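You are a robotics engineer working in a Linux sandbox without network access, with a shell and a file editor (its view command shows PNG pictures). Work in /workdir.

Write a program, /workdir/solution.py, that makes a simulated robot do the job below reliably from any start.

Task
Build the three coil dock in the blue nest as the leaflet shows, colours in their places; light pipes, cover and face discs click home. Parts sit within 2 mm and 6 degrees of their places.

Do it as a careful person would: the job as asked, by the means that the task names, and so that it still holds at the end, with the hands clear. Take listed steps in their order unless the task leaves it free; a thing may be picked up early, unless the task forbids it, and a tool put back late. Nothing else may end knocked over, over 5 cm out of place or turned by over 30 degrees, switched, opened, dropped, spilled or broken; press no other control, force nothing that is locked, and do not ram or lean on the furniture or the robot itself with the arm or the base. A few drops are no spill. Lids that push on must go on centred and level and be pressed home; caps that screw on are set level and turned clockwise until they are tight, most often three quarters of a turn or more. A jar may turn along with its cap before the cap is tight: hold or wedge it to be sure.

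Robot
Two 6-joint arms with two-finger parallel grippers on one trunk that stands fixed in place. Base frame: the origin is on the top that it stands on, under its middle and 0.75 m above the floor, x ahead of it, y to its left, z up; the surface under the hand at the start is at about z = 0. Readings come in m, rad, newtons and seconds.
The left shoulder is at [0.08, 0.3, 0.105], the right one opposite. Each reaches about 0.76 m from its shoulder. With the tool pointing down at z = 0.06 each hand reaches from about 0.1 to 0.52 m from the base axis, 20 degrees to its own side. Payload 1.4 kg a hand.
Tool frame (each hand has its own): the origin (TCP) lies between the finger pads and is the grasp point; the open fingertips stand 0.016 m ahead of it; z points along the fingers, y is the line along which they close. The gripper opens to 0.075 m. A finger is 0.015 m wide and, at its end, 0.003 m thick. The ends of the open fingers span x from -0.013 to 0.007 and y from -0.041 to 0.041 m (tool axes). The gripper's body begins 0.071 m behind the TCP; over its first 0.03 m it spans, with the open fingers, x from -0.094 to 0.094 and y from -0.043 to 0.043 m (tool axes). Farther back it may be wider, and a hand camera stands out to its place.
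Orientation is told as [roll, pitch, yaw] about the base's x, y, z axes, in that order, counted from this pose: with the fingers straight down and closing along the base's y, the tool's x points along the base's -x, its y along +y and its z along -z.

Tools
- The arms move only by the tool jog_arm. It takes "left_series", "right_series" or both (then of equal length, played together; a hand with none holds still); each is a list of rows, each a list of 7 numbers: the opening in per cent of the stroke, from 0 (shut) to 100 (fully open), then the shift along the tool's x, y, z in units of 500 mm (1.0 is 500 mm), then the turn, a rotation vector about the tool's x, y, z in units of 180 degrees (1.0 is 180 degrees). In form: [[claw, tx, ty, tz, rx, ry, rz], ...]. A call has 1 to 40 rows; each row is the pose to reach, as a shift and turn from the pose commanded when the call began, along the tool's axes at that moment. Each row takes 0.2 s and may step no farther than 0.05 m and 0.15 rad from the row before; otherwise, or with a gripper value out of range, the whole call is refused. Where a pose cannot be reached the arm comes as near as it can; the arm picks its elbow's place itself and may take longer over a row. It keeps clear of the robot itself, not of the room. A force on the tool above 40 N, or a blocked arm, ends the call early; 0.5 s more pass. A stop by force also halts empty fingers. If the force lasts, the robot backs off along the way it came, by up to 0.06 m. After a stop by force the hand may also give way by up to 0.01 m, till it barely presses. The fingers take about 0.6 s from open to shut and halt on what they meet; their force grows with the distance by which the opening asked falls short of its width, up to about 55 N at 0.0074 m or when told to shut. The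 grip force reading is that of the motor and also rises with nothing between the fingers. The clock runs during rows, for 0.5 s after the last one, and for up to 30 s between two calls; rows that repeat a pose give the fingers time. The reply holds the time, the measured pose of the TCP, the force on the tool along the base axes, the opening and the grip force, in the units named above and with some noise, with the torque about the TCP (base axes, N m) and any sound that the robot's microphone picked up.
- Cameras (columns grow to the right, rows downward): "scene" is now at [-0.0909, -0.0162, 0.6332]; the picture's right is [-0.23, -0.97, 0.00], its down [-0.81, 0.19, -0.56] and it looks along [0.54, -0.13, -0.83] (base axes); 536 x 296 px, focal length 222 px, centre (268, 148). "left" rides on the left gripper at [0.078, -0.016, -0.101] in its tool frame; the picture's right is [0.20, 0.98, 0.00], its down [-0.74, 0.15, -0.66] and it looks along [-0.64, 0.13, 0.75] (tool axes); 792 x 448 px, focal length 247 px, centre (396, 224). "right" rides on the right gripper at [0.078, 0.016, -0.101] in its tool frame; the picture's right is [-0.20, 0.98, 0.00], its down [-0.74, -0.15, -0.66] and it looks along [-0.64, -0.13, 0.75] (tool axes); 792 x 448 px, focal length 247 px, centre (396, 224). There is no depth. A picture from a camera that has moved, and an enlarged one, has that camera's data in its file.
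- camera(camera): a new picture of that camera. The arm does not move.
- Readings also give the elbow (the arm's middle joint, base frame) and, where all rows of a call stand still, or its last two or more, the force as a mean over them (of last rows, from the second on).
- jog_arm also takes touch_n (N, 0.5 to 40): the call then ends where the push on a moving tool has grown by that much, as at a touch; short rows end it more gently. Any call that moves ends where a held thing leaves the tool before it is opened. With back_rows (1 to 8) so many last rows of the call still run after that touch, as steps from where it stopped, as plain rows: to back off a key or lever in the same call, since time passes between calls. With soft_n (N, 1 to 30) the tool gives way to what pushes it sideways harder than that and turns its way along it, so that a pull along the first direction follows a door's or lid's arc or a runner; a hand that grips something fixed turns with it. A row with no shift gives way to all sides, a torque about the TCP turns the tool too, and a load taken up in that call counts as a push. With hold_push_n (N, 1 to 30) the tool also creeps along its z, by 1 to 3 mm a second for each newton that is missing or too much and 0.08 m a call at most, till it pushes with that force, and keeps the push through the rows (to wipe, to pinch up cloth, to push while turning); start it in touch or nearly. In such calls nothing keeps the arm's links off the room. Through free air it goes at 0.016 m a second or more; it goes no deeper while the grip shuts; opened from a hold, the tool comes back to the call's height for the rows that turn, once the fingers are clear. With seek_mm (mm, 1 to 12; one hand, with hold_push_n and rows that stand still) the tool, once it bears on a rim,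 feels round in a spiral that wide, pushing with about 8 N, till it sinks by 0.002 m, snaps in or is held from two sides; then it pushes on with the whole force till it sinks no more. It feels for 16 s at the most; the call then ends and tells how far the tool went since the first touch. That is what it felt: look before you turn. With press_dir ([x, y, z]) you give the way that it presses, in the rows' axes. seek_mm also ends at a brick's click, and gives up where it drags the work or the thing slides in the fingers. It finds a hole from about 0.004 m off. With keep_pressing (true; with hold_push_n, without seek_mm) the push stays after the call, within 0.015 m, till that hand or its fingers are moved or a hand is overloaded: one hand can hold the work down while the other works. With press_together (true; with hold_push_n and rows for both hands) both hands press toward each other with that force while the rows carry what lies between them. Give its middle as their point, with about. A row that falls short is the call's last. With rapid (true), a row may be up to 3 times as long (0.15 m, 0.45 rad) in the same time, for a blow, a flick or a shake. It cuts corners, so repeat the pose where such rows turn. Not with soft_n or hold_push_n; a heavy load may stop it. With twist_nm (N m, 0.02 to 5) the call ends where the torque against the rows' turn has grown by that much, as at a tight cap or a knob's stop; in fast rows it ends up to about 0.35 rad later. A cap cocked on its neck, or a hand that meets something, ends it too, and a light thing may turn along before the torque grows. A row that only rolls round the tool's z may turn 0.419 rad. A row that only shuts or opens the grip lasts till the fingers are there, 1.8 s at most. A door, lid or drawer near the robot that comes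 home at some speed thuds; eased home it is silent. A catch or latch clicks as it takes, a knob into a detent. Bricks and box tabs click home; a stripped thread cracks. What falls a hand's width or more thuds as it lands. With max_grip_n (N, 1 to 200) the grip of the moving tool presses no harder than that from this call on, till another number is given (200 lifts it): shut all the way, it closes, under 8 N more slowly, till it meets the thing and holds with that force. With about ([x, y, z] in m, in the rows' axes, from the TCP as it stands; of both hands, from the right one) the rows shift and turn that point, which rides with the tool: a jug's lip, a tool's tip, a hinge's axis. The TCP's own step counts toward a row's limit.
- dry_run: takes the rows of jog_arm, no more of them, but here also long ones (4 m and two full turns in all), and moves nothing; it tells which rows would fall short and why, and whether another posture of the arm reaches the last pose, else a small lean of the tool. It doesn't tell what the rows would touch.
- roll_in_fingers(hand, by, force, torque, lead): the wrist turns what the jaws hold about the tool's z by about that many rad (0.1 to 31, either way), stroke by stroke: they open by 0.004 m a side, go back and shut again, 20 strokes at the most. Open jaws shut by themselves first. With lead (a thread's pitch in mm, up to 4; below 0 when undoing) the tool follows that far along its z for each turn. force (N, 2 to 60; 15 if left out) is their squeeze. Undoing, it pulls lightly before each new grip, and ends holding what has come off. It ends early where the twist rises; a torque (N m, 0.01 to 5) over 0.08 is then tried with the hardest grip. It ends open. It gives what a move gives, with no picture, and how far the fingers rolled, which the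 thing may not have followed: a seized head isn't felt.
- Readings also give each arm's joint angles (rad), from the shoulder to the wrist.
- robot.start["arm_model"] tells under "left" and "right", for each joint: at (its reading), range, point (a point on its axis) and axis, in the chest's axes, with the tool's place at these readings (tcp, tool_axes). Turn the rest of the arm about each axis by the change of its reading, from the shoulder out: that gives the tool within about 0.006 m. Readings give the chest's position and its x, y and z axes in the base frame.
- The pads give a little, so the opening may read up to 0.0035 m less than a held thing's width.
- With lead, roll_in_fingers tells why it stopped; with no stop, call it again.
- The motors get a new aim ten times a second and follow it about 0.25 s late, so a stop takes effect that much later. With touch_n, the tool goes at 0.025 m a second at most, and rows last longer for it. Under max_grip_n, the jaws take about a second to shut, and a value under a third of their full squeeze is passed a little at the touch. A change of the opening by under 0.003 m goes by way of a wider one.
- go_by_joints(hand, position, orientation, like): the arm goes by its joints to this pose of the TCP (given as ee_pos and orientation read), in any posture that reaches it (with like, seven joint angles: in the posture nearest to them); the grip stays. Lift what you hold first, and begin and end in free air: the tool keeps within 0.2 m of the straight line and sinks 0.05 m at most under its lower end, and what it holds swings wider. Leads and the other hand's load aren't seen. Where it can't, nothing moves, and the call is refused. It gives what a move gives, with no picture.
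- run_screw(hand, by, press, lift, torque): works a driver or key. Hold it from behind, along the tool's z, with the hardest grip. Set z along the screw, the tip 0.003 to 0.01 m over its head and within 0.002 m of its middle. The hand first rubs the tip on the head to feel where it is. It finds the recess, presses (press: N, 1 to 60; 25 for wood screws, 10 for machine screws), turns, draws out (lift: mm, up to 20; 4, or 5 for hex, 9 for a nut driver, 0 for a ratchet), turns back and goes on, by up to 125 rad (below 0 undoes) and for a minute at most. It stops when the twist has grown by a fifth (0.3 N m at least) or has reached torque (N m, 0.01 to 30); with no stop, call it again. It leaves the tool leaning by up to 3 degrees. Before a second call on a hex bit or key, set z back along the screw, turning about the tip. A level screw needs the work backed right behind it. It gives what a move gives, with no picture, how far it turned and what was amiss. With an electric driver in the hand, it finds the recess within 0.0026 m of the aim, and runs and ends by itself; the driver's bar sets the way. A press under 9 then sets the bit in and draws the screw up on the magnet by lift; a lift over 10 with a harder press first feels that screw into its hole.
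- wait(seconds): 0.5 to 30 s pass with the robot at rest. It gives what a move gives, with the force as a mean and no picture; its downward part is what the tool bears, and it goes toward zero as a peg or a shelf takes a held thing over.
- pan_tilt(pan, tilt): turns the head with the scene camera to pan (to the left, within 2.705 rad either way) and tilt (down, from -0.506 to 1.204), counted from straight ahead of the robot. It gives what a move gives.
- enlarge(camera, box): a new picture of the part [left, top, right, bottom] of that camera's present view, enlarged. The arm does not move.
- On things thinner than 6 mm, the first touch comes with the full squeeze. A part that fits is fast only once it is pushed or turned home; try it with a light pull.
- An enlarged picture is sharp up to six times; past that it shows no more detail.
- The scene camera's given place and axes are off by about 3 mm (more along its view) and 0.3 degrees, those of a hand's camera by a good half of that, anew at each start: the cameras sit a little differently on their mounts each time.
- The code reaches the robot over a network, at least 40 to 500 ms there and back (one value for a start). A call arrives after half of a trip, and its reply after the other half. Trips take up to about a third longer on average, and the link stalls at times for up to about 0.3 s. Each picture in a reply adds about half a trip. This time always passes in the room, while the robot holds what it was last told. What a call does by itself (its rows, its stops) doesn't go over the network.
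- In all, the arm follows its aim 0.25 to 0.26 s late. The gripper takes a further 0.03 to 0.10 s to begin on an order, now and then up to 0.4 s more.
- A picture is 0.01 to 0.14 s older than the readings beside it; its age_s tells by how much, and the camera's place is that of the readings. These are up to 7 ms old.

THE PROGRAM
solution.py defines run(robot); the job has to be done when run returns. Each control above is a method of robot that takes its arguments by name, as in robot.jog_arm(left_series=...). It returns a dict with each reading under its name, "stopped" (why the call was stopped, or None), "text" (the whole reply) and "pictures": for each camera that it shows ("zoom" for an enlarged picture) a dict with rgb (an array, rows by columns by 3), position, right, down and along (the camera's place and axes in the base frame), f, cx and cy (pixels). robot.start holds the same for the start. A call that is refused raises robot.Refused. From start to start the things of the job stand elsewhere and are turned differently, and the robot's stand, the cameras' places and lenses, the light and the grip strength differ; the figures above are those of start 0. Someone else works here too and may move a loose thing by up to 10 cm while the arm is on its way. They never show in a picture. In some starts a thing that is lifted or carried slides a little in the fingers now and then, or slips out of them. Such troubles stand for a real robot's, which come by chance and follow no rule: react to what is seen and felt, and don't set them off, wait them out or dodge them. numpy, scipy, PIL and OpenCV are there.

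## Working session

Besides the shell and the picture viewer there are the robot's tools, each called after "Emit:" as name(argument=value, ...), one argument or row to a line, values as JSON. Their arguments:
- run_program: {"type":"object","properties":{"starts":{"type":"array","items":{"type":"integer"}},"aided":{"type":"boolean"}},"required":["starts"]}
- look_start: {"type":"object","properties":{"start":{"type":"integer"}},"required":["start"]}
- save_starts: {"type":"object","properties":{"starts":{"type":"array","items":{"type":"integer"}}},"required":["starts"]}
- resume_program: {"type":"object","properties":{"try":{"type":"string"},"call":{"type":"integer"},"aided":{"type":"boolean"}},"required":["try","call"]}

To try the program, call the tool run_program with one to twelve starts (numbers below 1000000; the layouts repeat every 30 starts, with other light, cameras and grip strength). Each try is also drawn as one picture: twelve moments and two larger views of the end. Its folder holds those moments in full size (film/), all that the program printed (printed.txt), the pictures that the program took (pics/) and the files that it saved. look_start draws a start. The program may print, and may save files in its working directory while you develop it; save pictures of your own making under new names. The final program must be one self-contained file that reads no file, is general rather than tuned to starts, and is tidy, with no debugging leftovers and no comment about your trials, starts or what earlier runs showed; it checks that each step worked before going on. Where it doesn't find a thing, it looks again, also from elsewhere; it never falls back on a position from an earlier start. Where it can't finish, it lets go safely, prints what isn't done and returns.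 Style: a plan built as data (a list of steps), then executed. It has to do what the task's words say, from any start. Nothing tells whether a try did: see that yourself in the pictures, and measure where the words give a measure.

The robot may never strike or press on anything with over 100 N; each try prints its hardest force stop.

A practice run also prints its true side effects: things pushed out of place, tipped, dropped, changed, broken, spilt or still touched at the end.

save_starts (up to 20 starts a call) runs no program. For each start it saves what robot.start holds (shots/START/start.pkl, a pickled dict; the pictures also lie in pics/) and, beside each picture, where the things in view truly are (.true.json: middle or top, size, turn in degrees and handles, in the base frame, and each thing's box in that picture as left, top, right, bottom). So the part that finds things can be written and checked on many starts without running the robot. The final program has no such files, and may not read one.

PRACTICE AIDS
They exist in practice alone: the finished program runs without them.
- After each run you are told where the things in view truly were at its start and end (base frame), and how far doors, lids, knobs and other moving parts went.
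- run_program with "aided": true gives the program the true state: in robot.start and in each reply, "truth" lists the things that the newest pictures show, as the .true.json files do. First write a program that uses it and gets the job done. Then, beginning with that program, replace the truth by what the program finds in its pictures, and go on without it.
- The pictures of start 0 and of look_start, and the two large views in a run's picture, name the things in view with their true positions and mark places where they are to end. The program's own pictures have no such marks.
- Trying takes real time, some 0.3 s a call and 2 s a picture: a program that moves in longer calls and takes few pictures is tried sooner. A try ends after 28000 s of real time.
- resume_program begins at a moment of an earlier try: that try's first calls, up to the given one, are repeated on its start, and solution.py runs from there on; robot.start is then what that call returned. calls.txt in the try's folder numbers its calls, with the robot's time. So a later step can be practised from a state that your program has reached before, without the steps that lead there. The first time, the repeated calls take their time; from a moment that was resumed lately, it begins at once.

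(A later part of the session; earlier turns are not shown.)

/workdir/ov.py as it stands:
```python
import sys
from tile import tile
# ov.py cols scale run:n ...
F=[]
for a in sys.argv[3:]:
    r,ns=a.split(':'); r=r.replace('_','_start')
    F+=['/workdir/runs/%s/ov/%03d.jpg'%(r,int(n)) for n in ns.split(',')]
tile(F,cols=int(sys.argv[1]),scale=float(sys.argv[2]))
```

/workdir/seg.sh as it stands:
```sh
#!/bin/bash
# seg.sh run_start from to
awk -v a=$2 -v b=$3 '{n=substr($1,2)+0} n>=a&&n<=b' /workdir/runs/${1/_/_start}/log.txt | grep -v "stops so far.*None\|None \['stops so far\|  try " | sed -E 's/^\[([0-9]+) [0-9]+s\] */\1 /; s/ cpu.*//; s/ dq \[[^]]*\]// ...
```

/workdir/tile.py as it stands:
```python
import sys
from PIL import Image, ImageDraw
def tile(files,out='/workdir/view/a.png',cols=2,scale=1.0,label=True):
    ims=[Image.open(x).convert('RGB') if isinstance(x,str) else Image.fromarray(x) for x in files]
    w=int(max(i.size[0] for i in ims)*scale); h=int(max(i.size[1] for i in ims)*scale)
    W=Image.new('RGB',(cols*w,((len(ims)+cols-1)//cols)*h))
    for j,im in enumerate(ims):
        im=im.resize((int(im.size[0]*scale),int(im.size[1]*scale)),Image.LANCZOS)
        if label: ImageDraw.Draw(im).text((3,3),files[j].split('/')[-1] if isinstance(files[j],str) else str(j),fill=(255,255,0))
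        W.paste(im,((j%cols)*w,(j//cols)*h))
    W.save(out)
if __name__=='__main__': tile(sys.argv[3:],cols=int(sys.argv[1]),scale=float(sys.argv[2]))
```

```bash
cd /workdir && cat src/10_shape.py src/20_fit.py
```

```text
# ---------------------------------------------------------------- outlines of things

BRIGHT = np.array([0.58, 0.58, 0.58])
DARK = -BRIGHT
PALE = np.array([0.95, -0.3, -0.1])
ORANGE = np.array([0.95, 0.15, -0.3])
BLUE = np.array([0.0, -0.55, 0.85])
GREEN = np.array([-0.3, 0.85, -0.5])
ANY = np.zeros(3)
ALWAYS, INSIDE, OUTSIDE = 0, 1, -1


class Drum(namedtuple("Drum", "middle radius bottom top bore", defaults=[0.0])):
    """An upright cylinder, perhaps with a bore of that radius."""

    def shifted(self, shift):
        return self._replace(middle=self.middle + shift[:2], bottom=self.bottom + shift[2],
                             top=self.top + shift[2])

    def distances(self, points):
        aside = np.linalg.norm(points[:, :2] - self.middle, axis=1) - self.radius
        return np.maximum(aside, np.maximum(self.bottom - points[:, 2], points[:, 2] - self.top))

    def stops(self, points, rays, grow):
        offset, flat = points[:, :2] - self.middle, (rays[:, :2] ** 2).sum(1)
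        middle = -(offset * rays[:, :2]).sum(1) / flat
        square = middle ** 2 - ((offset ** 2).sum(1) - (self.radius + grow) ** 2) / flat
        half = np.sqrt(np.maximum(square, 0))
        ends = np.sort((np.array([self.bottom - grow, self.top + grow]) - points[:, 2:]) / rays[:, 2:])
        enter, leave = np.maximum(middle - half, ends[:, 0]), np.minimum(middle + half, ends[:, 1])
        stopped = enter.clip(0) < leave.clip(0, 1)
        return stopped & ~self.passes(points, rays, grow) if self.bore else stopped

    def passes(self, points, rays, grow):
        """Which rays leave by the bore without meeting its wall."""
        ends = [points + rays * ((z - points[:, 2:]) / rays[:, 2:]).clip(0) for z in (self.bottom, self.top)]
        return np.all([np.linalg.norm(end[:, :2] - self.middle, axis=1) < self.bore - grow
                       for end in ends], axis=0)


class Hull(namedtuple("Hull", "planes holes")):
    """A convex solid, with the bores of drums as the holes through it."""

    def shifted(self, shift):
        normals = self.planes[:, :3]
        return Hull(np.c_[normals, self.planes[:, 3] - normals @ shift],
                    [hole.shifted(shift) for hole in self.holes])

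    def distances(self, points):
        return (points @ self.planes[:, :3].T + self.planes[:, 3]).max(1)

    def stops(self, points, rays, grow):
        rate = rays @ self.planes[:, :3].T
        crossing = (grow - self.planes[:, 3] - points @ self.planes[:, :3].T) / rate
        stopped = (np.where(rate < 0, crossing, 0).max(1, initial=0)
                   < np.where(rate > 0, crossing, 1).min(1, initial=1))
        for hole in self.holes:
            stopped &= ~hole.passes(points, rays, grow)
        return stopped


def circle(radius, z, count=12, x=0.0, y=0.0):
    angle = np.arange(count) * 2 * np.pi / count
    return np.c_[x + radius * np.cos(angle), y + radius * np.sin(angle), np.full(count, z)]


def lattice(*axes):
    return np.array(list(itertools.product(*axes)), float)


class Shape:
    """Edges of a thing, and the solids that can hide edges. Drawn in millimetres.

    An edge's tint is the colour by which its inner side differs from its outer side. Some edges
    show only to an eye that is INSIDE or OUTSIDE of them.
    """

    def __init__(self):
        self.edges, self.shafts, self.solids = [], [], []
        self.bounds = np.zeros((0, 3))

    def _enclose(self, corners):
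        corners = np.vstack([self.bounds, corners])
        self.bounds = np.array([corners.min(0), corners.max(0)])

    def _edge(self, points, tangents, inward, tint, shows):
        parts = np.broadcast_arrays(points * MM, tangents, inward, tint)
        self.edges.append(np.c_[np.hstack(parts), np.full(len(points), shows)])

    def line(self, a, b, inward, tint=ANY, pitch=3.0, shows=ALWAYS):
        a, b = np.array(a, float), np.array(b, float)
        length = np.linalg.norm(b - a)
        count = max(2, int(length / pitch))
        share = (np.arange(count)[:, None] + 0.5) / count
        self._edge(a + share * (b - a), (b - a) / length, np.array(inward, float), tint, shows)

    def frame(self, x0, x1, y0, y1, z, tint=ANY, pitch=3.0, corner=0.5, shows=ALWAYS):
        for y, inward in ((y0, 1), (y1, -1)):
            self.line((x0 + corner, y, z), (x1 - corner, y, z), (0, inward, 0), tint, pitch, shows)
        for x, inward in ((x0, 1), (x1, -1)):
            self.line((x, y0 + corner, z), (x, y1 - corner, z), (inward, 0, 0), tint, pitch, shows)

    def ring(self, x, y, z, radius, tint=ANY, count=24, shows=ALWAYS):
        out = circle(1, 0, count)
        self._edge((x, y, z) + radius * out, np.cross(UP, out), -out, tint, shows)

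    def box(self, x0, x1, y0, y1, z0, z1, holes=()):
        """Holes are (x, radius) pairs on the middle line."""
        planes = np.c_[np.vstack([-np.eye(3), np.eye(3)]), np.array([x0, y0, z0, -x1, -y1, -z1]) * MM]
        self.solids.append(Hull(planes, [Drum(np.array([x, 0]) * MM, *np.array([bore, z0, z1, bore]) * MM)
                                         for x, bore in holes]))
        self._enclose(np.array([(x0, y0, z0), (x1, y1, z1)]) * MM)

    def hull(self, corners):
        self.solids.append(Hull(ConvexHull(np.array(corners) * MM).equations, []))
        self._enclose(np.array(corners) * MM)

    def drum(self, x, y, radius, z0, z1, bore=0.0):
        self.solids.append(Drum(np.array([x, y]) * MM, *np.array([radius, z0, z1, bore]) * MM))
        self._enclose(np.array([(x - radius, y - radius, z0), (x + radius, y + radius, z1)]) * MM)

    def shaft(self, x, y, radius, z0, z1, tint=ANY, count=8):
        """An upright cylinder whose flanks are seen as edges."""
        self.drum(x, y, radius, z0, z1)
        self.shafts.append((self.solids[-1], tint, count))

    def add(self, other, x=0.0, z=0.0, edges=True):
        """Takes in another shape, set down at x and z (millimetres)."""
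        shift = np.array([x, 0, z]) * MM
        self.solids += [solid.shifted(shift) for solid in other.solids]
        self._enclose(other.bounds + shift)
        if edges:
            self.edges += [edge + np.r_[shift, np.zeros(10)] for edge in other.edges]
            self.shafts += [(drum.shifted(shift), tint, count) for drum, tint, count in other.shafts]
        return self

    def corners(self, grow=0.0):
        return lattice(*(self.bounds + [[-grow], [grow]]).T)

    def span(self):
        return np.ptp(np.vstack(self.edges)[:, :3], axis=0).max()

    def distances(self, points):
        """How far the points lie outside the solids, at least."""
        return np.min([solid.distances(points) for solid in self.solids], axis=0)

    def samples(self, eye):
        """Rows of point, tangent, inward and tint, for the edges that show from the eye."""
        rows = np.vstack(self.edges)
        rows = [rows[rows[:, 12] * ((eye - rows[:, :3]) * rows[:, 6:9]).sum(1) >= 0, :12]]
        for drum, tint, count in self.shafts:
            toward = eye[:2] - drum.middle
            if np.linalg.norm(toward) > 1.5 * drum.radius:
                spread = np.arccos(drum.radius / np.linalg.norm(toward))
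                heights = np.linspace(drum.bottom, drum.top, 2 * count + 1)[1::2, None]
                for angle in np.arctan2(toward[1], toward[0]) + np.array([-spread, spread]):
                    out = np.array([np.cos(angle), np.sin(angle), 0])
                    points = np.r_[drum.middle, 0] + drum.radius * out + heights * UP
                    rows.append(np.hstack(np.broadcast_arrays(points, UP, -out, tint)))
        rows = np.vstack(rows)
        return rows[~self.hides(rows[:, :3], eye)]

    def hides(self, points, eye, grow=-0.2 * MM):
        """Which points have one of the solids between them and the eye."""
        rays = eye - points
        rays[np.abs(rays) < 1e-9] = 1e-9
        hidden = np.zeros(len(points), bool)
        for solid in self.solids:
            hidden |= solid.stops(points, rays, grow)
        return hidden


class Balls(namedtuple("Balls", "rows")):
    """Balls (x, y, z, radius) that can hide points, as a shape can."""

    def hides(self, points, eye, grow=0.0):
        rays, offsets = eye - points, self.rows[:, None, :3] - points
        shares = ((offsets * rays).sum(2) / (rays ** 2).sum(1)).clip(0, 1)
        return (np.linalg.norm(offsets - shares[..., None] * rays, axis=2) < self.rows[:, 3:] + grow).any(0)


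# ---------------------------------------------------------------- fitting outlines to pictures

class Picture:
    def __init__(self, data):
        self.rgb = np.asarray(data["rgb"])
        self.f, self.centre = data["f"], np.array([data["cx"], data["cy"]])
        self.size = np.array(self.rgb.shape[1::-1])
        axes = np.c_[data["right"], data["down"], data["along"]]
        self.pose = pose(Rotation.from_matrix(axes).as_matrix(), data["position"])

    def project(self, points):
        """Pixels of points given in the camera's frame."""
        return self.centre.astype(points.dtype) + self.f * points[..., :2] / np.maximum(points[..., 2:], 1e-3)

    def inside(self, pixels, margin=3):
        return ((pixels >= margin) & (pixels <= self.size - margin)).all(-1)

    @lru_cache(8)
    def blurred(self, blur):
        image = self.rgb.astype(np.float32)
        return cv2.GaussianBlur(image, (0, 0), blur) if blur else image

    def colours(self, pixels, blur=0.0):
        grid = (pixels - 0.5).astype(np.float32)
        return cv2.remap(self.blurred(round(3 * blur) / 3), grid[..., 0], grid[..., 1], cv2.INTER_LINEAR,
                         borderMode=cv2.BORDER_REPLICATE)

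    @lru_cache(6)
    def slopes(self, blur, shrink):
        """Colour gradients down and across a shrunk and blurred copy, evened out for brightness."""
        small = cv2.resize(self.rgb.astype(np.float32), None, fx=1 / shrink, fy=1 / shrink,
                           interpolation=cv2.INTER_AREA)
        smooth = cv2.GaussianBlur(small, (0, 0), blur / shrink)
        gain = 100 * max(1.0, 0.8 * blur) / shrink / (60 + smooth.mean(2, keepdims=True))
        return [slope * gain for slope in np.gradient(smooth, axis=(0, 1))]


Fit = namedtuple("Fit", "pose step information support count")


class Fitter:
    """Finds a shape's pose in the camera's frame from pictures taken from one place.

    Blinds are (shape, pose) pairs of other things that may stand in front of it.
    """

    def __init__(self, pictures, shape, blinds=()):
        self.pictures = sorted(pictures, key=lambda picture: -picture.f)
        self.shape, self.blinds = shape, blinds

    def seen(self, where):
        """Per picture, the visible edge samples that no sharper picture shows."""
        rows = self.shape.samples(inverse(where)[:3, 3])
        points = apply(where, rows[:, :3])
        free = points[:, 2] > 0.03
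        for shape, place in self.blinds:
            back = inverse(place)
            free &= ~shape.hides(apply(back, points), back[:3, 3], grow=0.7 * MM)
        for picture in self.pictures:
            mine = free & picture.inside(picture.project(points), 5)
            free &= ~mine
            if mine.any():
                yield picture, rows[mine]

    @staticmethod
    def outline(picture, rows, where):
        """Pixels, inward normals, and how far along these the pixels move per step of the pose."""
        points = apply(where, rows[:, :3])
        pixels = picture.project(points)
        along = picture.project(apply(where, rows[:, :3] + 1e-4 * rows[:, 3:6])) - pixels
        inward = picture.project(apply(where, rows[:, :3] + 1e-4 * rows[:, 6:9])) - pixels
        normals = along[:, ::-1] * (-1, 1) / (np.linalg.norm(along, axis=1, keepdims=True) + 1e-12)
        normals *= np.where((normals * inward).sum(1, keepdims=True) < 0, -1, 1)
        depth = points[:, 2:]
        pull = np.c_[normals, -(normals * points[:, :2] / depth).sum(1)] * picture.f / depth
        pull = pull @ where[:3, :3]
        return pixels, normals, np.c_[np.cross(rows[:, :3], pull), pull]

    @staticmethod
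    def strengths(picture, rows, pixels, normals, offsets, blur):
        """How much like the expected edge the picture is at the offsets along each normal."""
        tangents = normals[:, ::-1] * (-1, 1)
        lines = pixels[:, None] + offsets[None, :, None] * normals[:, None]
        spread = max(1.5, 1.5 * blur)
        grid = np.concatenate([lines + k * spread * tangents[:, None] for k in (-1, 0, 1)], 1)
        profile = picture.colours(grid, blur).reshape(len(rows), 3, len(offsets), 3).mean(1)
        rise = np.gradient(profile, offsets, axis=1) * max(1.0, 0.8 * blur)
        rise *= 100 / (60 + profile.mean(2, keepdims=True))
        return Fitter.likeness(rise, rows[:, None, 9:12]) * picture.inside(lines, 1)

    @staticmethod
    def likeness(rise, tint):
        """An edge of another tint than expected still counts, but for less."""
        size = np.sqrt(np.einsum("...c,...c", rise, rise))
        return np.maximum(np.einsum("...c,...c", rise, tint), np.where(tint.any(-1), 0.15, 0.7) * size)

    def scores(self, where, steps, grain):
        """How well each of many trial steps away from a pose fits, judged at a grain (metres)."""
        score = np.zeros(len(steps))
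        turns = where[:3, :3] @ Rotation.from_rotvec(steps[:, :3]).as_matrix()
        shifts = apply(where, steps[:, 3:])
        for picture, rows in self.seen(where):
            rows = rows[::1 + len(rows) // 160]
            _, normals, _ = self.outline(picture, rows, where)
            blur = max(0.8, 0.6 * grain * picture.f / np.linalg.norm(where[:3, 3]))
            blur = float(np.exp(np.round(4 * np.log(blur)) / 4))
            shrink = max(1, int(blur / 1.5))
            slope_v, slope_u = picture.slopes(blur, shrink)
            pixels = picture.project(rows[:, :3] @ turns.transpose(0, 2, 1) + shifts[:, None])
            last = np.array(slope_u.shape[1::-1]) - 1
            u, v = np.moveaxis(np.clip(pixels / shrink, 0, last).astype(int), -1, 0)
            rise = slope_u[v, u] * normals[:, :1] + slope_v[v, u] * normals[:, 1:]
            strength = self.likeness(rise, rows[:, 9:12])
            score += np.where(picture.inside(pixels, 0), strength / (strength + 5), 0.3).sum(1)
        return score

    def doubt(self, where, spread):
        """How far the outline may lie from where it is expected, in metres."""
        squares = [np.einsum("ni,ij,nj->n", pull, spread, pull) / picture.f ** 2
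                   for picture, rows in self.seen(where)
                   for pull in [self.outline(picture, rows, where)[2]]]
        return np.sqrt(np.hstack(squares).mean()) * np.linalg.norm(where[:3, 3]) if squares else 0.0

    def locate(self, guess, spread):
        """The best fit within the spread: trial poses are drawn, and the best ones followed up."""
        doubt, size = self.doubt(guess, spread), self.shape.span()
        draws = np.random.default_rng(0).standard_normal((3000, 6)) @ np.linalg.cholesky(spread).T
        starts, fine = [guess], max(0.7 * MM, 0.01 * size)
        if doubt > 0.7 * fine:
            grain = np.clip(doubt / 3, fine, 0.12 * size)
            order = np.argsort(-np.hstack([self.scores(guess, 1.3 * some, grain) for some in np.split(draws, 3)]))
            starts = [self.narrow(moved(guess, 1.3 * draws[k]), draws[:500] / doubt, grain, fine)
                      for k in order[:4]]
        fits = [self.refine(guess, spread, 1.2 * fine, start) for start in starts]
        return max(fits, key=lambda fit: fit.support * np.sqrt(fit.count) * np.exp(
            -0.004 * fit.step @ np.linalg.solve(spread, fit.step)))

    def narrow(self, where, draws, grain, fine):
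        """Climbs to the best fit near a pose, at an ever finer grain."""
        for width in np.geomspace(grain, fine, 2 + int(grain > 2 * fine)):
            steps = 1.2 * width * draws
            where = moved(where, steps[np.argsort(-self.scores(where, steps, width))[:4]].mean(0))
        return where

    def matches(self, where, reach):
        """Per picture: samples, their pull on the pose, offsets to the edges and trust in these."""
        for picture, rows in self.seen(where):
            pixels, normals, pull = self.outline(picture, rows, where)
            sigma = max(0.9, reach * picture.f / np.linalg.norm(where[:3, 3]))
            offsets = np.linspace(-1, 1, 25) * (2.5 * sigma + 2)
            strength = self.strengths(picture, rows, pixels, normals, offsets, 0.3 * sigma)
            before, here, after = strength[:, :-2], strength[:, 1:-1], strength[:, 2:]
            peak = (here > before) & (here >= after)
            bend = np.minimum(before - 2 * here + after, -1e-6)
            places = offsets[1:-1] + peak * 0.5 * (before - after) / bend * (offsets[1] - offsets[0])
            odds = peak * here ** 2 / (here ** 2 + 25) * np.sqrt(here / 10 + 0.2)
            odds = odds * np.exp(-0.5 * (places / sigma) ** 2)
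            total = odds.sum(1)
            miss = (odds * places).sum(1) / (total + 1e-9)
            yield picture, rows, pull, miss, total / (total + 0.1), sigma

    def refine(self, guess, spread, reach=1.5 * MM, start=None):
        """Draws the outline onto the edges. Spread is the guess's covariance, in its own axes."""
        prior = np.linalg.inv(spread)
        where = guess if start is None else start
        information, support, count = np.zeros((6, 6)), 0.0, 0
        for width in np.r_[np.geomspace(reach, 0.2 * MM, 7), 0.2 * MM, 0.2 * MM]:
            information, drive, found, count = np.zeros((6, 6)), np.zeros(6), 0.0, 0
            for picture, rows, pull, miss, trust, sigma in self.matches(where, width):
                weight = trust / (sigma + 0.5) ** 2
                information += (pull * weight[:, None]).T @ pull
                drive += pull.T @ (weight * miss)
                found, count = found + trust.sum(), count + len(rows)
            share = min(1.0, 120 / max(count, 1))
            information, support = information * share, found / max(count, 1)
            drive = drive * share - prior @ step_between(guess, where)
            where = moved(where, np.linalg.solve(information + prior, drive))
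        return Fit(where, step_between(guess, where), information, support, count)


def spread_of(tilt, yaw, across, height):
    return np.diag(np.square([tilt, tilt, yaw, across, across, height]))
```

```bash
cd /workdir && cat src/22_chart.py src/25_parts.py; grep -n "fan" runs/025_start113/log.txt | grep -v "try\|things" | head -60 | cut -c1-170
```

```text
# ---------------------------------------------------------------- finding things by their colours

class Paint:
    """Ranges of redness, blueness and brightness: logarithms of ratios, evened out by the bench."""
    BENCH = (-2.0, -0.27), (-0.14, 0.04), (-0.9, 0.8)
    BLUE = (-0.9, -0.1), (0.2, 1.0), (-0.8, 1.0)
    GREEN = (-1.4, -0.17), (-0.8, -0.15), (-0.9, 0.7)
    ORANGE = (0.28, 0.8), (-1.2, -0.27), (-0.7, 1.0)
    RED = (0.6, 1.6), (-0.35, 0.15), (-0.7, 0.8)
    YELLOW = (-0.05, 0.33), (-2.0, -0.5), (-0.2, 1.0)
    PINK = (0.14, 0.5), (-0.04, 0.25), (0.1, 1.1)
    WHITE = (-0.25, 0.16), (-0.17, 0.15), (0.33, 2.0)
    SNOW = (-0.25, 0.16), (-0.17, 0.15), (0.65, 2.0)
    GREY = (-0.22, 0.12), (-0.07, 0.2), (0.15, 0.85)
    SLATE = (-0.22, 0.14), (-0.06, 0.2), (-0.9, 0.35)
    GLASS = (-0.58, -0.1), (-0.025, 0.2), (-0.7, 1.1)
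    BLACK = (-0.4, 0.25), (-0.2, 0.22), (-4.0, -0.15)


# At least that share of the points (millimetres) has the paint, or else lacks it.
Patch = namedtuple("Patch", "paint least points has", defaults=[True])


def lacks(paint, least, points):
    return Patch(paint, least, points, False)


class Chart:
    """The bench as seen from one place, redrawn from straight above."""
    CELL = 1.5 * MM
    XS, YS = np.arange(-0.06, 0.8, CELL), np.arange(-0.87, 0.87, CELL)

    def __init__(self, pictures, camera):
        self.eye, self.masks = camera[:3, 3], {}
        colours = np.zeros((len(self.XS), len(self.YS), 3), np.float32)
        self.shown = np.zeros(colours.shape[:2], bool)
        across, along, _, origin = inverse(camera)[:3].T
        local = np.float32(self.XS[:, None, None] * across + origin) + np.float32(self.YS[:, None] * along)
        steep = np.linalg.norm(local, axis=2) < 2.4 * self.eye[2]
        for picture in pictures:
            pixels = picture.project(local)
            inside = picture.inside(pixels, 1) & steep
            colours[inside] = picture.colours(pixels, 0.6)[inside]
            self.shown |= inside
        red, green, blue = np.log(colours + 8).transpose(2, 0, 1)
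        brightness = np.log(colours.mean(2) + 8)
        bench = self.shown & (red - green < -0.4) & (np.abs(blue - green + 0.06) < 0.13)
        cast, light = (np.median(tone[bench]) if bench.any() else 0 for tone in (blue - green + 0.06, brightness))
        self.tones = red - green, blue - green - cast, brightness - light

    @classmethod
    def cells(cls, x, y):
        return tuple(np.rint((place - axis[0]) / cls.CELL).astype(int).clip(0, len(axis) - 1)
                     for place, axis in ((x, cls.XS), (y, cls.YS)))

    @classmethod
    def extent(cls, mask):
        """The least and the greatest x and y of the mask's broad parts."""
        rows, columns = np.nonzero(ndimage.binary_opening(mask, np.ones((15, 15))))
        return np.array([(axis[cells.min()], axis[cells.max()])
                         for axis, cells in ((cls.XS, rows), (cls.YS, columns))]).T

    def mask(self, paint):
        if paint not in self.masks:
            self.masks[paint] = self.shown & np.all([(low < tone) & (tone < high) for tone, (low, high)
                                                     in zip(self.tones, paint)], axis=0)
        return self.masks[paint]

    def shares(self, patch, spots, height):
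        """For each spot (x, y, yaw), the share of the patch's points that look as they should."""
        x, y, z = (patch.points.T * MM).astype(np.float32)
        scale = self.eye[2] / (self.eye[2] - height - z)
        found = []
        for some in np.array_split(spots.astype(np.float32), 1 + len(spots) * len(x) // 100000):
            cos, sin = np.cos(some[:, 2:]), np.sin(some[:, 2:])
            places = some[:, :1] + cos * x - sin * y, some[:, 1:2] + sin * x + cos * y
            cells = self.cells(*(eye + scale * (place - eye) for place, eye in zip(places, self.eye)))
            found.append((self.shown[cells] & (self.mask(patch.paint)[cells] == patch.has)).mean(1))
        return np.concatenate(found)

    def matches(self, patches, spots, height):
        """The spots at which all the patches match, with a score as a fourth column."""
        scores = np.zeros(len(spots))
        for patch in patches:
            shares = self.shares(patch, spots, height)
            good = shares >= patch.least
            spots, scores = spots[good], (scores + shares)[good]
        return np.c_[spots, scores]

    def search(self, patches, period, height):
        """Poses in which the patches match, best first. The first patch is round the middle."""
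        size = max(np.abs(patch.points[:, :2]).max() for patch in patches) * MM
        step = np.clip(size / 50, self.CELL, 4 * MM)
        grid = np.stack(np.meshgrid(np.arange(0, 0.72, step), np.arange(-0.8, 0.8, step), 0), -1)
        middles = self.matches(patches[:1], grid.reshape(-1, 3), height)[:, :3]
        found = np.vstack([self.matches(patches[1:], middles + yaw * UP, height)
                           for yaw in np.arange(0, period or 1e-3, 2 * step / size)])
        spots, scores = found[:, :3], found[:, 3]
        while len(spots):
            best = spots[np.argmax(scores)]
            off = np.c_[spots[:, :2] - best[:2], wrapped(spots[:, 2] - best[2], period or 1)]
            apart = np.hypot(off[:, 0], off[:, 1])
            near = (apart < 0.7 * size) & (np.abs(off[:, 2]) < 1)
            x, y, yaw = best + off[near & (apart < 10 * MM) & (scores > scores.max() - 0.05)].mean(0)
            yield level(x, y, height, yaw)
            spots, scores = spots[~near], scores[~near]


# ---------------------------------------------------------------- drawings of the parts

POSTS, SOCKETS, FAN_PLACE = (-72, 2, 76), (-35, 39, 113), -114
NEST_TOP = 10.2


def leaflet_point(across, up):
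    return np.array([0.5 * up, across, 0.866 * up])


def leaflet_shape():
    s = Shape()
    corners = [leaflet_point(*corner) for corner in ((-213, 0), (213, 0), (213, 304), (-213, 304))]
    for k in range(4):
        s.line(corners[k - 1], corners[k], corners[k - 2] - corners[k - 1], BRIGHT, 10)
    s.hull(corners + [(200, -213, 0), (200, 213, 0)])
    return s


def nest_shape():
    s = Shape()
    s.frame(-155, 155, -44.8, 44.8, 10, BLUE, pitch=5)
    s.box(-155, 155, -44.8, 44.8, 0, 10)
    s.frame(-154.1, -142.9, -28, 28, 11.1, ORANGE)
    for a in (-1, 1):
        ridges = [(*sorted((a * 136.9, a * 141.4)), -20, 20)]
        for b in (-1, 1):
            s.ring(a * 147, b * 37, 11.5, 3.8, BRIGHT, 16)
            ridges.append((*sorted((a * 78, a * 122)), *sorted((b * 30.7, b * 35.3))))
        for ridge in ridges:
            s.frame(*ridge, 14.1, pitch=5)
            s.box(*ridge, 10, 14.1)
    return s


def floor_shape():
    s = Shape()
    s.frame(-135, 135, -29.3, 29.3, 2.4, DARK, pitch=5, shows=INSIDE)
    s.frame(-135, 135, -29.2, 29.2, 0.1, DARK, pitch=5, shows=OUTSIDE)
    s.box(-135, 135, -29.2, 29.2, 0, 2.4)
    s.frame(-129.7, 129.7, -24.8, 24.8, 8.2, pitch=8)
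    s.box(-129.7, 129.7, -24.8, 24.8, 2, 8.2)
    s.frame(-129.2, -106, -22, 22, 11.6, ORANGE)
    s.box(-129.2, -106, -22, 22, 2, 11.6)
    for x in (-100, *SOCKETS):
        s.frame(x - 1.8, x + 1.8, -19.7, 19.7, 11.7, pitch=4)
        s.box(x - 1.8, x + 1.8, -19.7, 19.7, 2, 11.7)
    for x in POSTS:
        s.ring(x, 0, 11.6, 7.8)
        s.drum(x, 0, 7.8, 2, 11.6)
        s.shaft(x, 0, 3.8, 11.6, 30.4)
        s.ring(x, 0, 30.4, 3.8, count=16)
        s.ring(x, 0, 32, 2.3, count=12)
    return s


def board_shape():
    s = Shape()
    s.frame(-130, 130, -24.3, 24.3, 1.6, GREEN, pitch=5)
    s.box(-130, 130, -24.3, 24.3, 0, 1.6)
    for x in POSTS:
        s.ring(x, 0, 1.6, 4.5, -GREEN, 16)
    for x in SOCKETS:
        s.ring(x, 0, 7.7, 7.2, shows=INSIDE)
        s.ring(x, 0, 7.7, 5.15, count=16)
        s.ring(x, 0, 1.6, 7.2, -GREEN)
        s.drum(x, 0, 7.2, 1.6, 7.7)
        for a in (-1, 1):
            s.frame(x + a * 6.5 - 3, x + a * 6.5 + 3, -a * 17 - 3, -a * 17 + 3, 2.4, -GREEN, 2)
    for half, tint in ((15.7, BRIGHT), (13.2, DARK)):
        s.frame(FAN_PLACE - half, FAN_PLACE + half, -half, half, 5, tint, corner=2)
    s.box(FAN_PLACE - 15.7, FAN_PLACE + 15.7, -15.7, 15.7, 1.6, 5)
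    return s


def fan_shape():
    s = Shape()
    s.frame(-12.8, 12.8, -12.8, 12.8, 12.7, DARK, 1.5, 2, INSIDE)
    s.frame(-12.6, 12.6, -12.6, 12.6, 0.3, DARK, 1.5, 2, OUTSIDE)
    s.frame(-11, 11, -11, 11, 13, ANY, 2, 2, OUTSIDE)
    s.ring(0, 0, 12.5, 4.5, ORANGE, 32)
    s.box(-12.6, 12.6, -12.6, 12.6, 0.3, 12.5)
    return s


def pipe_shape():
    s = Shape()
    s.shaft(0, 0, 4.95, 0.7, 21.9, PALE, 14)
    s.ring(0, 0, 0.7, 4.95, PALE, 36)
    s.ring(0, 0, 21.9, 4.95, count=36)
    s.ring(0, 0, 24.1, 3.3, count=20)
    return s


def sink_shape():
    s = Shape()
    s.ring(0, 0, 10, 4.35, count=36)
    s.drum(0, 0, 11, 0, 10)
    for k in range(20):
        spin = turn_z(k * np.pi / 10)
        for a in (-1, 1):
            s.line(spin @ (12, a * 1.2, 10), spin @ (16.6, a * 0.75, 10), spin @ (0, -a, 0), PALE, 1.6)
        s.line(spin @ (17, -0.4, 10), spin @ (17, 0.4, 10), spin @ (-1, 0, 0), PALE)
    return s


def disc_shape(radius, bottom, top, tint=ANY, bore=0.0):
    s = Shape()
    s.ring(0, 0, top, radius, tint, 56, INSIDE)
    s.ring(0, 0, bottom, radius, tint, 56, OUTSIDE)
    s.drum(0, 0, radius, bottom, top, bore)
    if bore:
        s.ring(0, 0, top, bore, count=20, shows=OUTSIDE)
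    return s


def coil_shape(radius):
    s = disc_shape(radius, 0.1, 4, bore=4.35)
    s.ring(0, 0, 4, radius - 3.1, count=40)
    s.ring(0, 0, 4, 8.1)
    return s


def cover_shape():
    s = Shape()
    s.frame(-135, 135, -29, 29, 33, BRIGHT, pitch=5)
    s.frame(-135, 135, -29, 29, 0, BRIGHT, pitch=5)
    holes = [(x, 22.7) for x in POSTS] + [(x, 6) for x in SOCKETS]
    s.box(-135, 135, -29, 29, 30, 33, holes)
    for a in (-1, 1):
        s.box(*sorted((a * 131, a * 135)), -29, 29, 0, 31)
        s.box(-135, 135, *sorted((a * 25, a * 29)), 0, 31)
    for x, radius in holes:
        s.ring(x, 0, 33, radius, DARK, 8 + int(1.4 * radius))
    for y in range(-15, 16, 5):
        s.frame(-126, -102, y - 1.1, y + 1.1, 33, DARK, pitch=6)
    return s


def face_shape(black):
    """A black disc shows only its outline, which must be told from the edge of its shadow."""
    s, shows = Shape(), INSIDE if black else ALWAYS
    s.ring(0, 0, 11, 24.85, ANY, 48, shows)
    s.ring(0, 0, 9.75, 26, ANY, 56, shows)
    s.ring(0, 0, 5.2, 26, PALE if black else ANY, 56, OUTSIDE)
    s.drum(0, 0, 24.85, 9, 11)
    s.shaft(0, 0, 26, 5.2, 9.75, count=3)
    return s


def finger_outline(half):
    """The edges of both fingers as their own camera sees them, half open by so many millimetres."""
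    s = Shape()
    for a in (-1, 1):
        s.line((-7, a * half, 11.7), (-12.1, a * half, 6.9), (0, 0, -1), DARK, 1.2)
        s.line((-13.6, a * half, 5.4), (-36.2, a * half, -27), (1, 0, 0), DARK, 2)
        s.line((6, a * (half + 3), 11), (6, a * (half + 7.4), -13.4), (0, -a, 0), DARK, 1.5)
        s.line((6, a * (half + 7.4), -13.4), (6, a * (half + 21.8), -48), (0, -a, 0), DARK, 2)
    return s


def finger_solids(half):
    s = Shape()
    s.box(-94, 12, -60, 60, -100, -66)
    for a in (-1, 1):
        tip = [(7, 14, 3.2), (-6, 14, 3.2), (-13, 7, 4)]
        waist = [(7, -13.4, 7.6), (-27, -13.4, 7.6)]
        root = [(8, -66, 29), (-64, -66, 29)]
        for corners in (tip + waist, waist + root):
            s.hull([(x, a * (half + y), z) for x, z, thick in corners for y in (0, thick)])
    return s
48:[23 98s]   see#9 scene fan  OK 0.96 n=106 r(-0.3 0.0 3.5) t(5.7 2.3 -0.5) cpu 0.2
137:[95 287s] TAKE fan [0.36, -0.247, -0.0] tilt 0 to [0.241, 0.152, 0.024] right grip 0 cost 1.2 pitch -8 yaw 27 -> -179
142:[102 314s]   see#57 right fan  OK 0.53 0.92 n=106 r(-0.9 0.0 0.3) t(12.8 -2.4 2.8) cpu 0.3
143:[102 314s] TAKE fan [0.372, -0.243, 0.001] tilt 1 to [0.241, 0.152, 0.024] right grip 0 cost 1.1 pitch -8 yaw -63 -> -179
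145:[104 321s]   see#58 right fan  OK 0.92 n=106 r(1.1 -0.4 0.7) t(4.2 0.2 2.0) cpu 0.2
147:[106 324s]   see#59 right fan  OK 0.87 n=106 r(0.9 0.7 0.1) t(0.5 0.0 0.2) cpu 0.2
149:[108 328s]   see#60 right fan  OK 0.90 n=106 r(0.5 0.4 0.2) t(0.6 0.6 -0.0) cpu 0.2
153:[112 336s]   see#61 right fan HELD OK 0.92 n=72 r(-0.3 0.2 0.4) t(0.1 -0.1 -0.3) cpu 0.1
156:[115 352s]   see#63 right fan HELD OK 0.94 n=72 r(-0.6 0.3 0.1) t(-0.1 -0.0 0.1) cpu 0.0
159:[117 357s]   see#65 right fan HELD OK 0.95 n=72 r(-0.2 0.2 0.0) t(-0.0 -0.0 0.0) cpu 0.0
162:[119 360s]   see#67 right fan HELD OK 0.94 n=72 r(-0.2 0.2 0.1) t(-0.0 0.0 0.1) cpu 0.0
165:[121 362s]   see#69 right fan HELD OK 0.94 n=72 r(-0.3 0.1 0.1) t(0.0 0.0 0.1) cpu 0.0
168:[123 365s]   see#71 right fan HELD OK 0.95 n=72 r(-0.1 0.2 -0.0) t(-0.0 -0.0 0.0) cpu 0.0
171:[125 368s]   see#73 right fan HELD OK 0.95 n=72 r(-0.0 0.1 -0.0) t(-0.0 -0.0 -0.0) cpu 0.0
176:[129 378s]   see#75 right fan HELD OK 0.94 n=55 r(-0.0 0.0 -0.0) t(0.1 0.5 1.3) cpu 0.0
177:[129 378s] INSERT fan False  clicks 0/0 r(0.2 -0.0 -0.0) t(0.1 0.8 2.3)
180:[131 382s]   see#77 right fan HELD OK 0.94 n=72 r(-0.4 0.1 -0.0) t(0.0 -0.0 0.3) cpu 0.0
183:[133 385s]   see#79 right fan HELD OK 0.94 n=72 r(-0.4 0.1 -0.0) t(-0.0 0.0 0.4) cpu 0.0
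186:[135 389s]   see#81 right fan HELD OK 0.95 n=72 r(-0.2 0.1 0.0) t(-0.0 -0.1 0.2) cpu 0.0
189:[137 393s]   see#83 right fan HELD OK 0.94 n=72 r(-0.3 0.1 -0.0) t(-0.0 -0.1 0.2) cpu 0.0
192:[139 395s]   see#85 right fan HELD OK 0.95 n=72 r(-0.2 0.0 -0.0) t(-0.0 -0.0 0.1) cpu 0.0
196:[142 401s]   see#87 right fan HELD OK 0.92 n=72 r(0.1 -0.0 -0.1) t(0.6 2.6 5.7) cpu 0.0
197:[142 401s] INSERT fan False [-0.5  0. ] clicks 0/0 r(0.8 0.1 0.1) t(0.1 0.8 5.4)
200:[144 404s]   see#89 right fan HELD OK 0.92 n=71 r(-0.2 -0.1 0.0) t(0.5 2.1 4.8) cpu 0.0
203:[146 408s]   see#91 right fan HELD OK 0.84 0.91 n=71 r(-0.4 0.1 -0.2) t(0.3 1.2 3.1) cpu 0.2
207:[149 415s]   see#93 right fan HELD OK 0.74 0.83 n=71 r(0.1 -0.1 -0.0) t(0.1 0.3 0.9) cpu 0.2
208:[149 415s] INSERT fan False [-1.   0.1] clicks 0/0 r(1.0 0.0 0.2) t(0.0 -0.2 5.3)
211:[151 419s]   see#95 right fan HELD OK 0.72 0.86 n=87 r(1.5 -1.5 1.4) t(1.2 4.2 8.5) cpu 0.2
214:[153 422s]   see#97 right fan HELD OK 0.84 0.84 n=87 r(-0.0 0.1 0.3) t(0.4 1.6 2.9) cpu 0.2
217:[155 425s]   see#99 right fan HELD OK 0.85 n=87 r(-0.0 0.0 0.2) t(0.2 0.6 1.2) cpu 0.0
220:[157 429s]   see#101 right fan HELD OK 0.84 0.85 n=86 r(-0.0 -0.1 0.0) t(0.2 0.4 1.1) cpu 0.2
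223:[159 433s]   see#103 right fan HELD OK 0.84 0.86 n=87 r(-0.0 -0.1 -0.1) t(0.2 0.4 1.0) cpu 0.2
228:[163 448s]   see#105 right fan HELD OK 0.82 0.86 n=86 r(-0.2 0.1 0.6) t(0.1 0.1 0.7) cpu 0.2
229:[163 448s] INSERT fan False [-0.9  0.1] clicks 0/0 r(3.2 -0.1 0.2) t(1.9 6.0 13.9)
230:[163 448s] PRINT Trouble: the fan does not go in.
232:[165 454s] PRINT Trouble: there is no room to put the fan down.
234:[167 463s] PRINT Trouble: there is no room to put the fan down.
236:[169 468s] PRINT Trouble: there is no room to put the fan down.
237:[170 472s] PRINT Trouble: there is no room to put the fan down.
238:[171 475s] PRINT Trouble: there is no room to put the fan down.
239:[172 478s] PRINT Trouble: there is no room to put the fan down.
240:[173 480s] PRINT Trouble: there is no room to put the fan down.
242:[174 483s] PRINT Trouble: there is no room to put the fan down.
243:[175 486s] PRINT Trouble: there is no room to put the fan down.
244:[176 489s] PRINT Trouble: there is no room to put the fan down.
245:[177 492s] PRINT Trouble: there is no room to put the fan down.
246:[178 495s] PRINT Trouble: there is no room to put the fan down.
247:[179 498s] PRINT Trouble: there is no room to put the fan down.
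248:[180 502s] PRINT Trouble: there is no room to put the fan down.
249:[181 504s] PRINT Trouble: there is no room to put the fan down.
251:[181 504s] PRINT Not fitted: fan, light pipe, light pipe, light pipe, heat sink, heat sink, heat sink, ferrite, ferrite, ferrite, blue coil, yellow coil, red coil, co
```

```bash
cd /workdir && ./seg.sh 025_113 106 165 170; python ov.py 3 0.5 025_113:73,75,85,87,89,95
```

```text
106 see#59 right fan OK 0.87 n=106 r(0.9 0.7 0.1) t(0.5 0.0 0.2)
107 move right n=5 at [ 372.8 -242. 25.4] err [-0.5 -0.2 0. ] F [ 1. -0. 1.] w 35.9
108 see#60 right fan OK 0.90 n=106 r(0.5 0.4 0.2) t(0.6 0.6 -0.0)
109 move right n=2 at [ 372.9 -241.1 26.1] err [-0.6 0.8 0.9] F [0. 0. 0.] w 35.9
110 grip right 0.0 -> 24.7 N 32.1
111 move right n=9 at [ 373.6 -240.3 54.3] err [0.8 0.5 0.1] F [-0. -0. -1.] w 24.7
112 see#61 right fan HELD OK 0.92 n=72 r(-0.3 0.2 0.4) t(0.1 -0.1 -0.3)
114 move right n=63 at [241.7 155. 67.1] err [-2.3 2.6 0. ] F [ 1. 3. -1.] w 24.7
115 see#62 right nest OK 0.83 n=443 r(-0.8 -0.1 -0.1) t(1.7 2.0 0.3)
115 see#63 right fan HELD OK 0.94 n=72 r(-0.6 0.3 0.1) t(-0.1 -0.0 0.1)
116 move right n=6 at [244.8 153.9 55.7] err [ 0.8 1.1 -1.3] F [-1. -3. -1.] w 24.7
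117 see#64 right nest OK 0.84 n=439 r(-0.1 0.0 0.1) t(-0.5 -1.2 -0.2)
117 see#65 right fan HELD OK 0.95 n=72 r(-0.2 0.2 0.0) t(-0.0 -0.0 0.0)
118 move right n=2 at [242.4 153.2 56.4] err [-1.7 0.3 0.4] F [ 1. 2. -0.] w 24.7
119 see#66 right nest OK 0.85 n=438 r(-0.1 0.0 -0.1) t(0.7 0.5 0.3)
119 see#67 right fan HELD OK 0.94 n=72 r(-0.2 0.2 0.1) t(-0.0 0.0 0.1)
120 move right n=2 at [245.4 152.8 55.8] err [ 1.3 -0.1 -0.2] F [-1. -0. -1.] w 24.7
121 see#68 right nest OK 0.83 n=439 r(0.0 0.0 0.0) t(-0.3 0.5 0.2)
121 see#69 right fan HELD OK 0.94 n=72 r(-0.3 0.1 0.1) t(0.0 0.0 0.1)
122 move right n=2 at [244.4 154.3 57.6] err [0.3 1.3 1.6] F [-1. -2. -1.] w 24.7
123 see#70 right nest OK 0.85 n=438 r(-0.0 -0.1 0.0) t(-0.0 -0.2 -0.3)
123 see#71 right fan HELD OK 0.95 n=72 r(-0.1 0.2 -0.0) t(-0.0 -0.0 0.0)
124 move right n=2 at [243.4 153.7 55.4] err [-0.7 0.7 -0.6] F [1. 1. 2.] w 24.7
125 see#72 right nest OK 0.84 n=438 r(-0.0 -0.0 -0.0) t(0.0 -0.1 -0.1)
125 see#73 right fan HELD OK 0.95 n=72 r(-0.0 0.1 -0.0) t(-0.0 -0.0 -0.0)
126 move right n=2 at [244.4 153.3 56.3] err [0.4 0.3 0.3] F [0. 2. 1.] w 24.7
127 move right n=7 at [244.2 153. 51.4] err [ 0.2 -0. 2.8] F [1. 2. 2.] w 24.7
128 move right n=3 push 3 at [244.7 152.5 49.6] err [ 0.6 -0.5 1.1] F [-2. -2. 6.] w 24.7
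129 see#74 right nest OK 0.83 n=431 r(-0.2 -0.2 -0.1) t(0.7 -0.4 -1.0)
129 see#75 right fan HELD OK 0.94 n=55 r(-0.0 0.0 -0.0) t(0.1 0.5 1.3)
129 INSERT fan False clicks 0/0 r(0.2 -0.0 -0.0) t(0.1 0.8 2.3)
130 move right n=4 at [243.3 154.3 59.6] err [-0.7 1.3 2.7] F [0. 0. 0.] w 24.7
131 see#76 right nest OK 0.84 n=441 r(0.0 0.1 0.0) t(-0.3 0.4 0.8)
131 see#77 right fan HELD OK 0.94 n=72 r(-0.4 0.1 -0.0) t(0.0 -0.0 0.3)
132 move right n=3 at [244.8 152.6 55.2] err [ 0.8 -0.4 -0.7] F [1. 1. 0.] w 24.7
133 see#78 right nest OK 0.83 n=438 r(0.0 0.1 -0.0) t(-0.1 0.3 0.7)
133 see#79 right fan HELD OK 0.94 n=72 r(-0.4 0.1 -0.0) t(-0.0 0.0 0.4)
134 move right n=2 at [243.5 153.7 57.8] err [-0.4 0.6 1.9] F [-1. -2. 0.] w 24.7
135 see#80 right nest OK 0.84 n=439 r(-0.0 -0.0 -0.0) t(-0.1 -0.1 -0.2)
135 see#81 right fan HELD OK 0.95 n=72 r(-0.2 0.1 0.0) t(-0.0 -0.1 0.2)
136 move right n=2 at [243.5 152.9 56. ] err [-0.4 -0.2 0.2] F [0. 0. 0.] w 24.7
137 see#82 right nest OK 0.84 n=440 r(0.0 0.0 0.0) t(0.1 0.2 -0.2)
137 see#83 right fan HELD OK 0.94 n=72 r(-0.3 0.1 -0.0) t(-0.0 -0.1 0.2)
138 move right n=2 at [243.4 153.1 56.8] err [-0.5 -0. 0.9] F [ 1. -1. -1.] w 24.7
139 see#84 right nest OK 0.84 n=439 r(-0.0 -0.0 0.0) t(-0.2 -0.2 0.0)
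139 see#85 right fan HELD OK 0.95 n=72 r(-0.2 0.0 -0.0) t(-0.0 -0.0 0.1)
140 move right n=7 at [244.9 152.2 53.4] err [ 1.5 -0.9 5. ] F [-1. -2. 5.] w 24.7
141 move right n=4 push 3 at [244.7 152.3 51.9] err [ 1.3 -0.8 3.5] F [-1. -2. 7.] w 24.7
142 see#86 right nest OK 0.84 n=436 r(-0.2 -0.2 -0.1) t(1.0 0.0 -1.4)
142 see#87 right fan HELD OK 0.92 n=72 r(0.1 -0.0 -0.1) t(0.6 2.6 5.7)
142 INSERT fan False [-0.5 0. ] clicks 0/0 r(0.8 0.1 0.1) t(0.1 0.8 5.4)
143 move right n=3 at [244.9 152.6 56.6] err [ 1.1 -0.6 0.2] F [-1. -2. -1.] w 24.7
144 see#88 right nest OK 0.83 n=438 r(0.1 0.2 0.1) t(-0.6 -0.1 1.3)
144 see#89 right fan HELD OK 0.92 n=71 r(-0.2 -0.1 0.0) t(0.5 2.1 4.8)
145 move right n=2 at [243. 153.3 56.4] err [-0.6 0.2 1.2] F [-1. -3. -0.] w 24.7
146 see#90 right nest OK 0.84 n=439 r(0.0 0.1 -0.0) t(0.1 0.0 0.3)
146 see#91 right fan HELD OK 0.84 0.91 n=71 r(-0.4 0.1 -0.2) t(0.3 1.2 3.1)
147 move right n=8 at [243.5 152.6 52.8] err [ 1. -0.7 5.4] F [-0. 0. 7.] w 24.7
148 move right n=4 push 3 at [243.8 152.7 50.9] err [ 1.3 -0.6 3.5] F [-1. -2. 10.] w 24.7
149 see#92 right nest OK 0.83 n=441 r(-0.2 -0.2 -0.1) t(0.9 0.5 -1.9)
149 see#93 right fan HELD OK 0.74 0.83 n=71 r(0.1 -0.1 -0.0) t(0.1 0.3 0.9)
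149 INSERT fan False [-1. 0.1] clicks 0/0 r(1.0 0.0 0.2) t(0.0 -0.2 5.3)
150 move right n=3 at [244.4 152.6 55.8] err [ 0.9 -0.5 -0.1] F [-0. -4. -0.] w 24.7
151 see#94 right nest OK 0.80 n=438 r(0.0 0.2 0.1) t(-0.6 -0.3 0.9)
151 see#95 right fan HELD OK 0.72 0.86 n=87 r(1.5 -1.5 1.4) t(1.2 4.2 8.5)
152 move right n=4 at [243.6 152. 52.6] err [ 3.3 -1.7 4.8] F [-0. 2. 7.] w 24.7
153 see#96 right nest OK 0.80 n=395 r(-0.2 0.0 -0.0) t(-0.2 -0.8 -0.3)
153 see#97 right fan HELD OK 0.84 0.84 n=87 r(-0.0 0.1 0.3) t(0.4 1.6 2.9)
154 move right n=4 at [243.3 152.1 51.9] err [ 3.8 -1.8 5.4] F [ 1. -1. 9.] w 24.7
155 see#98 right nest OK 0.80 n=394 r(-0.1 -0.1 0.1) t(-0.1 -0.9 -0.8)
155 see#99 right fan HELD OK 0.85 n=87 r(-0.0 0.0 0.2) t(0.2 0.6 1.2)
156 move right n=4 at [245.2 151.6 51.5] err [ 5.8 -2.4 5.4] F [-1. -2. 8.] w 24.7
157 see#100 right nest OK 0.80 n=397 r(-0.1 -0.1 -0.1) t(0.6 0.1 -0.7)
157 see#101 right fan HELD OK 0.84 0.85 n=86 r(-0.0 -0.1 0.0) t(0.2 0.4 1.1)
158 move right n=4 at [245.7 151.2 51.9] err [ 6.4 -2.8 6.1] F [ 0. 1. 14.] w 24.7
159 see#102 right nest OK 0.80 n=394 r(-0.1 -0.1 -0.2) t(0.9 0.8 -0.4)
159 see#103 right fan HELD OK 0.84 0.86 n=87 r(-0.0 -0.1 -0.1) t(0.2 0.4 1.0)
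160 move right n=5 at [244. 152.7 52.8] err [ 4.8 -1.3 7.2] F [-3. -1. 10.] w 24.7
161 move right n=13 at [245.5 151.8 50.4] err [ 7.2 -2.4 12.3] F [-3. -1. 21.] w 24.7
162 move right n=8 push 3 at [244.6 151.8 49.7] err [ 6.3 -2.4 11.6] F [-3. -2. 22.] w 24.8
163 see#104 right nest OK 0.76 n=390 r(-0.2 -0.2 -0.1) t(0.9 -0.2 -1.9)
163 see#105 right fan HELD OK 0.82 0.86 n=86 r(-0.2 0.1 0.6) t(0.1 0.1 0.7)
163 INSERT fan False [-0.9 0.1] clicks 0/0 r(3.2 -0.1 0.2) t(1.9 6.0 13.9)
163 PRINT Trouble: the fan does not go in.
165 move right n=10 at [244.4 151.8 77.6] err [-0.1 -0.6 -4.1] F [-1. 0. -0.] w 24.8
165 PRINT Trouble: there is no room to put the fan down.
```

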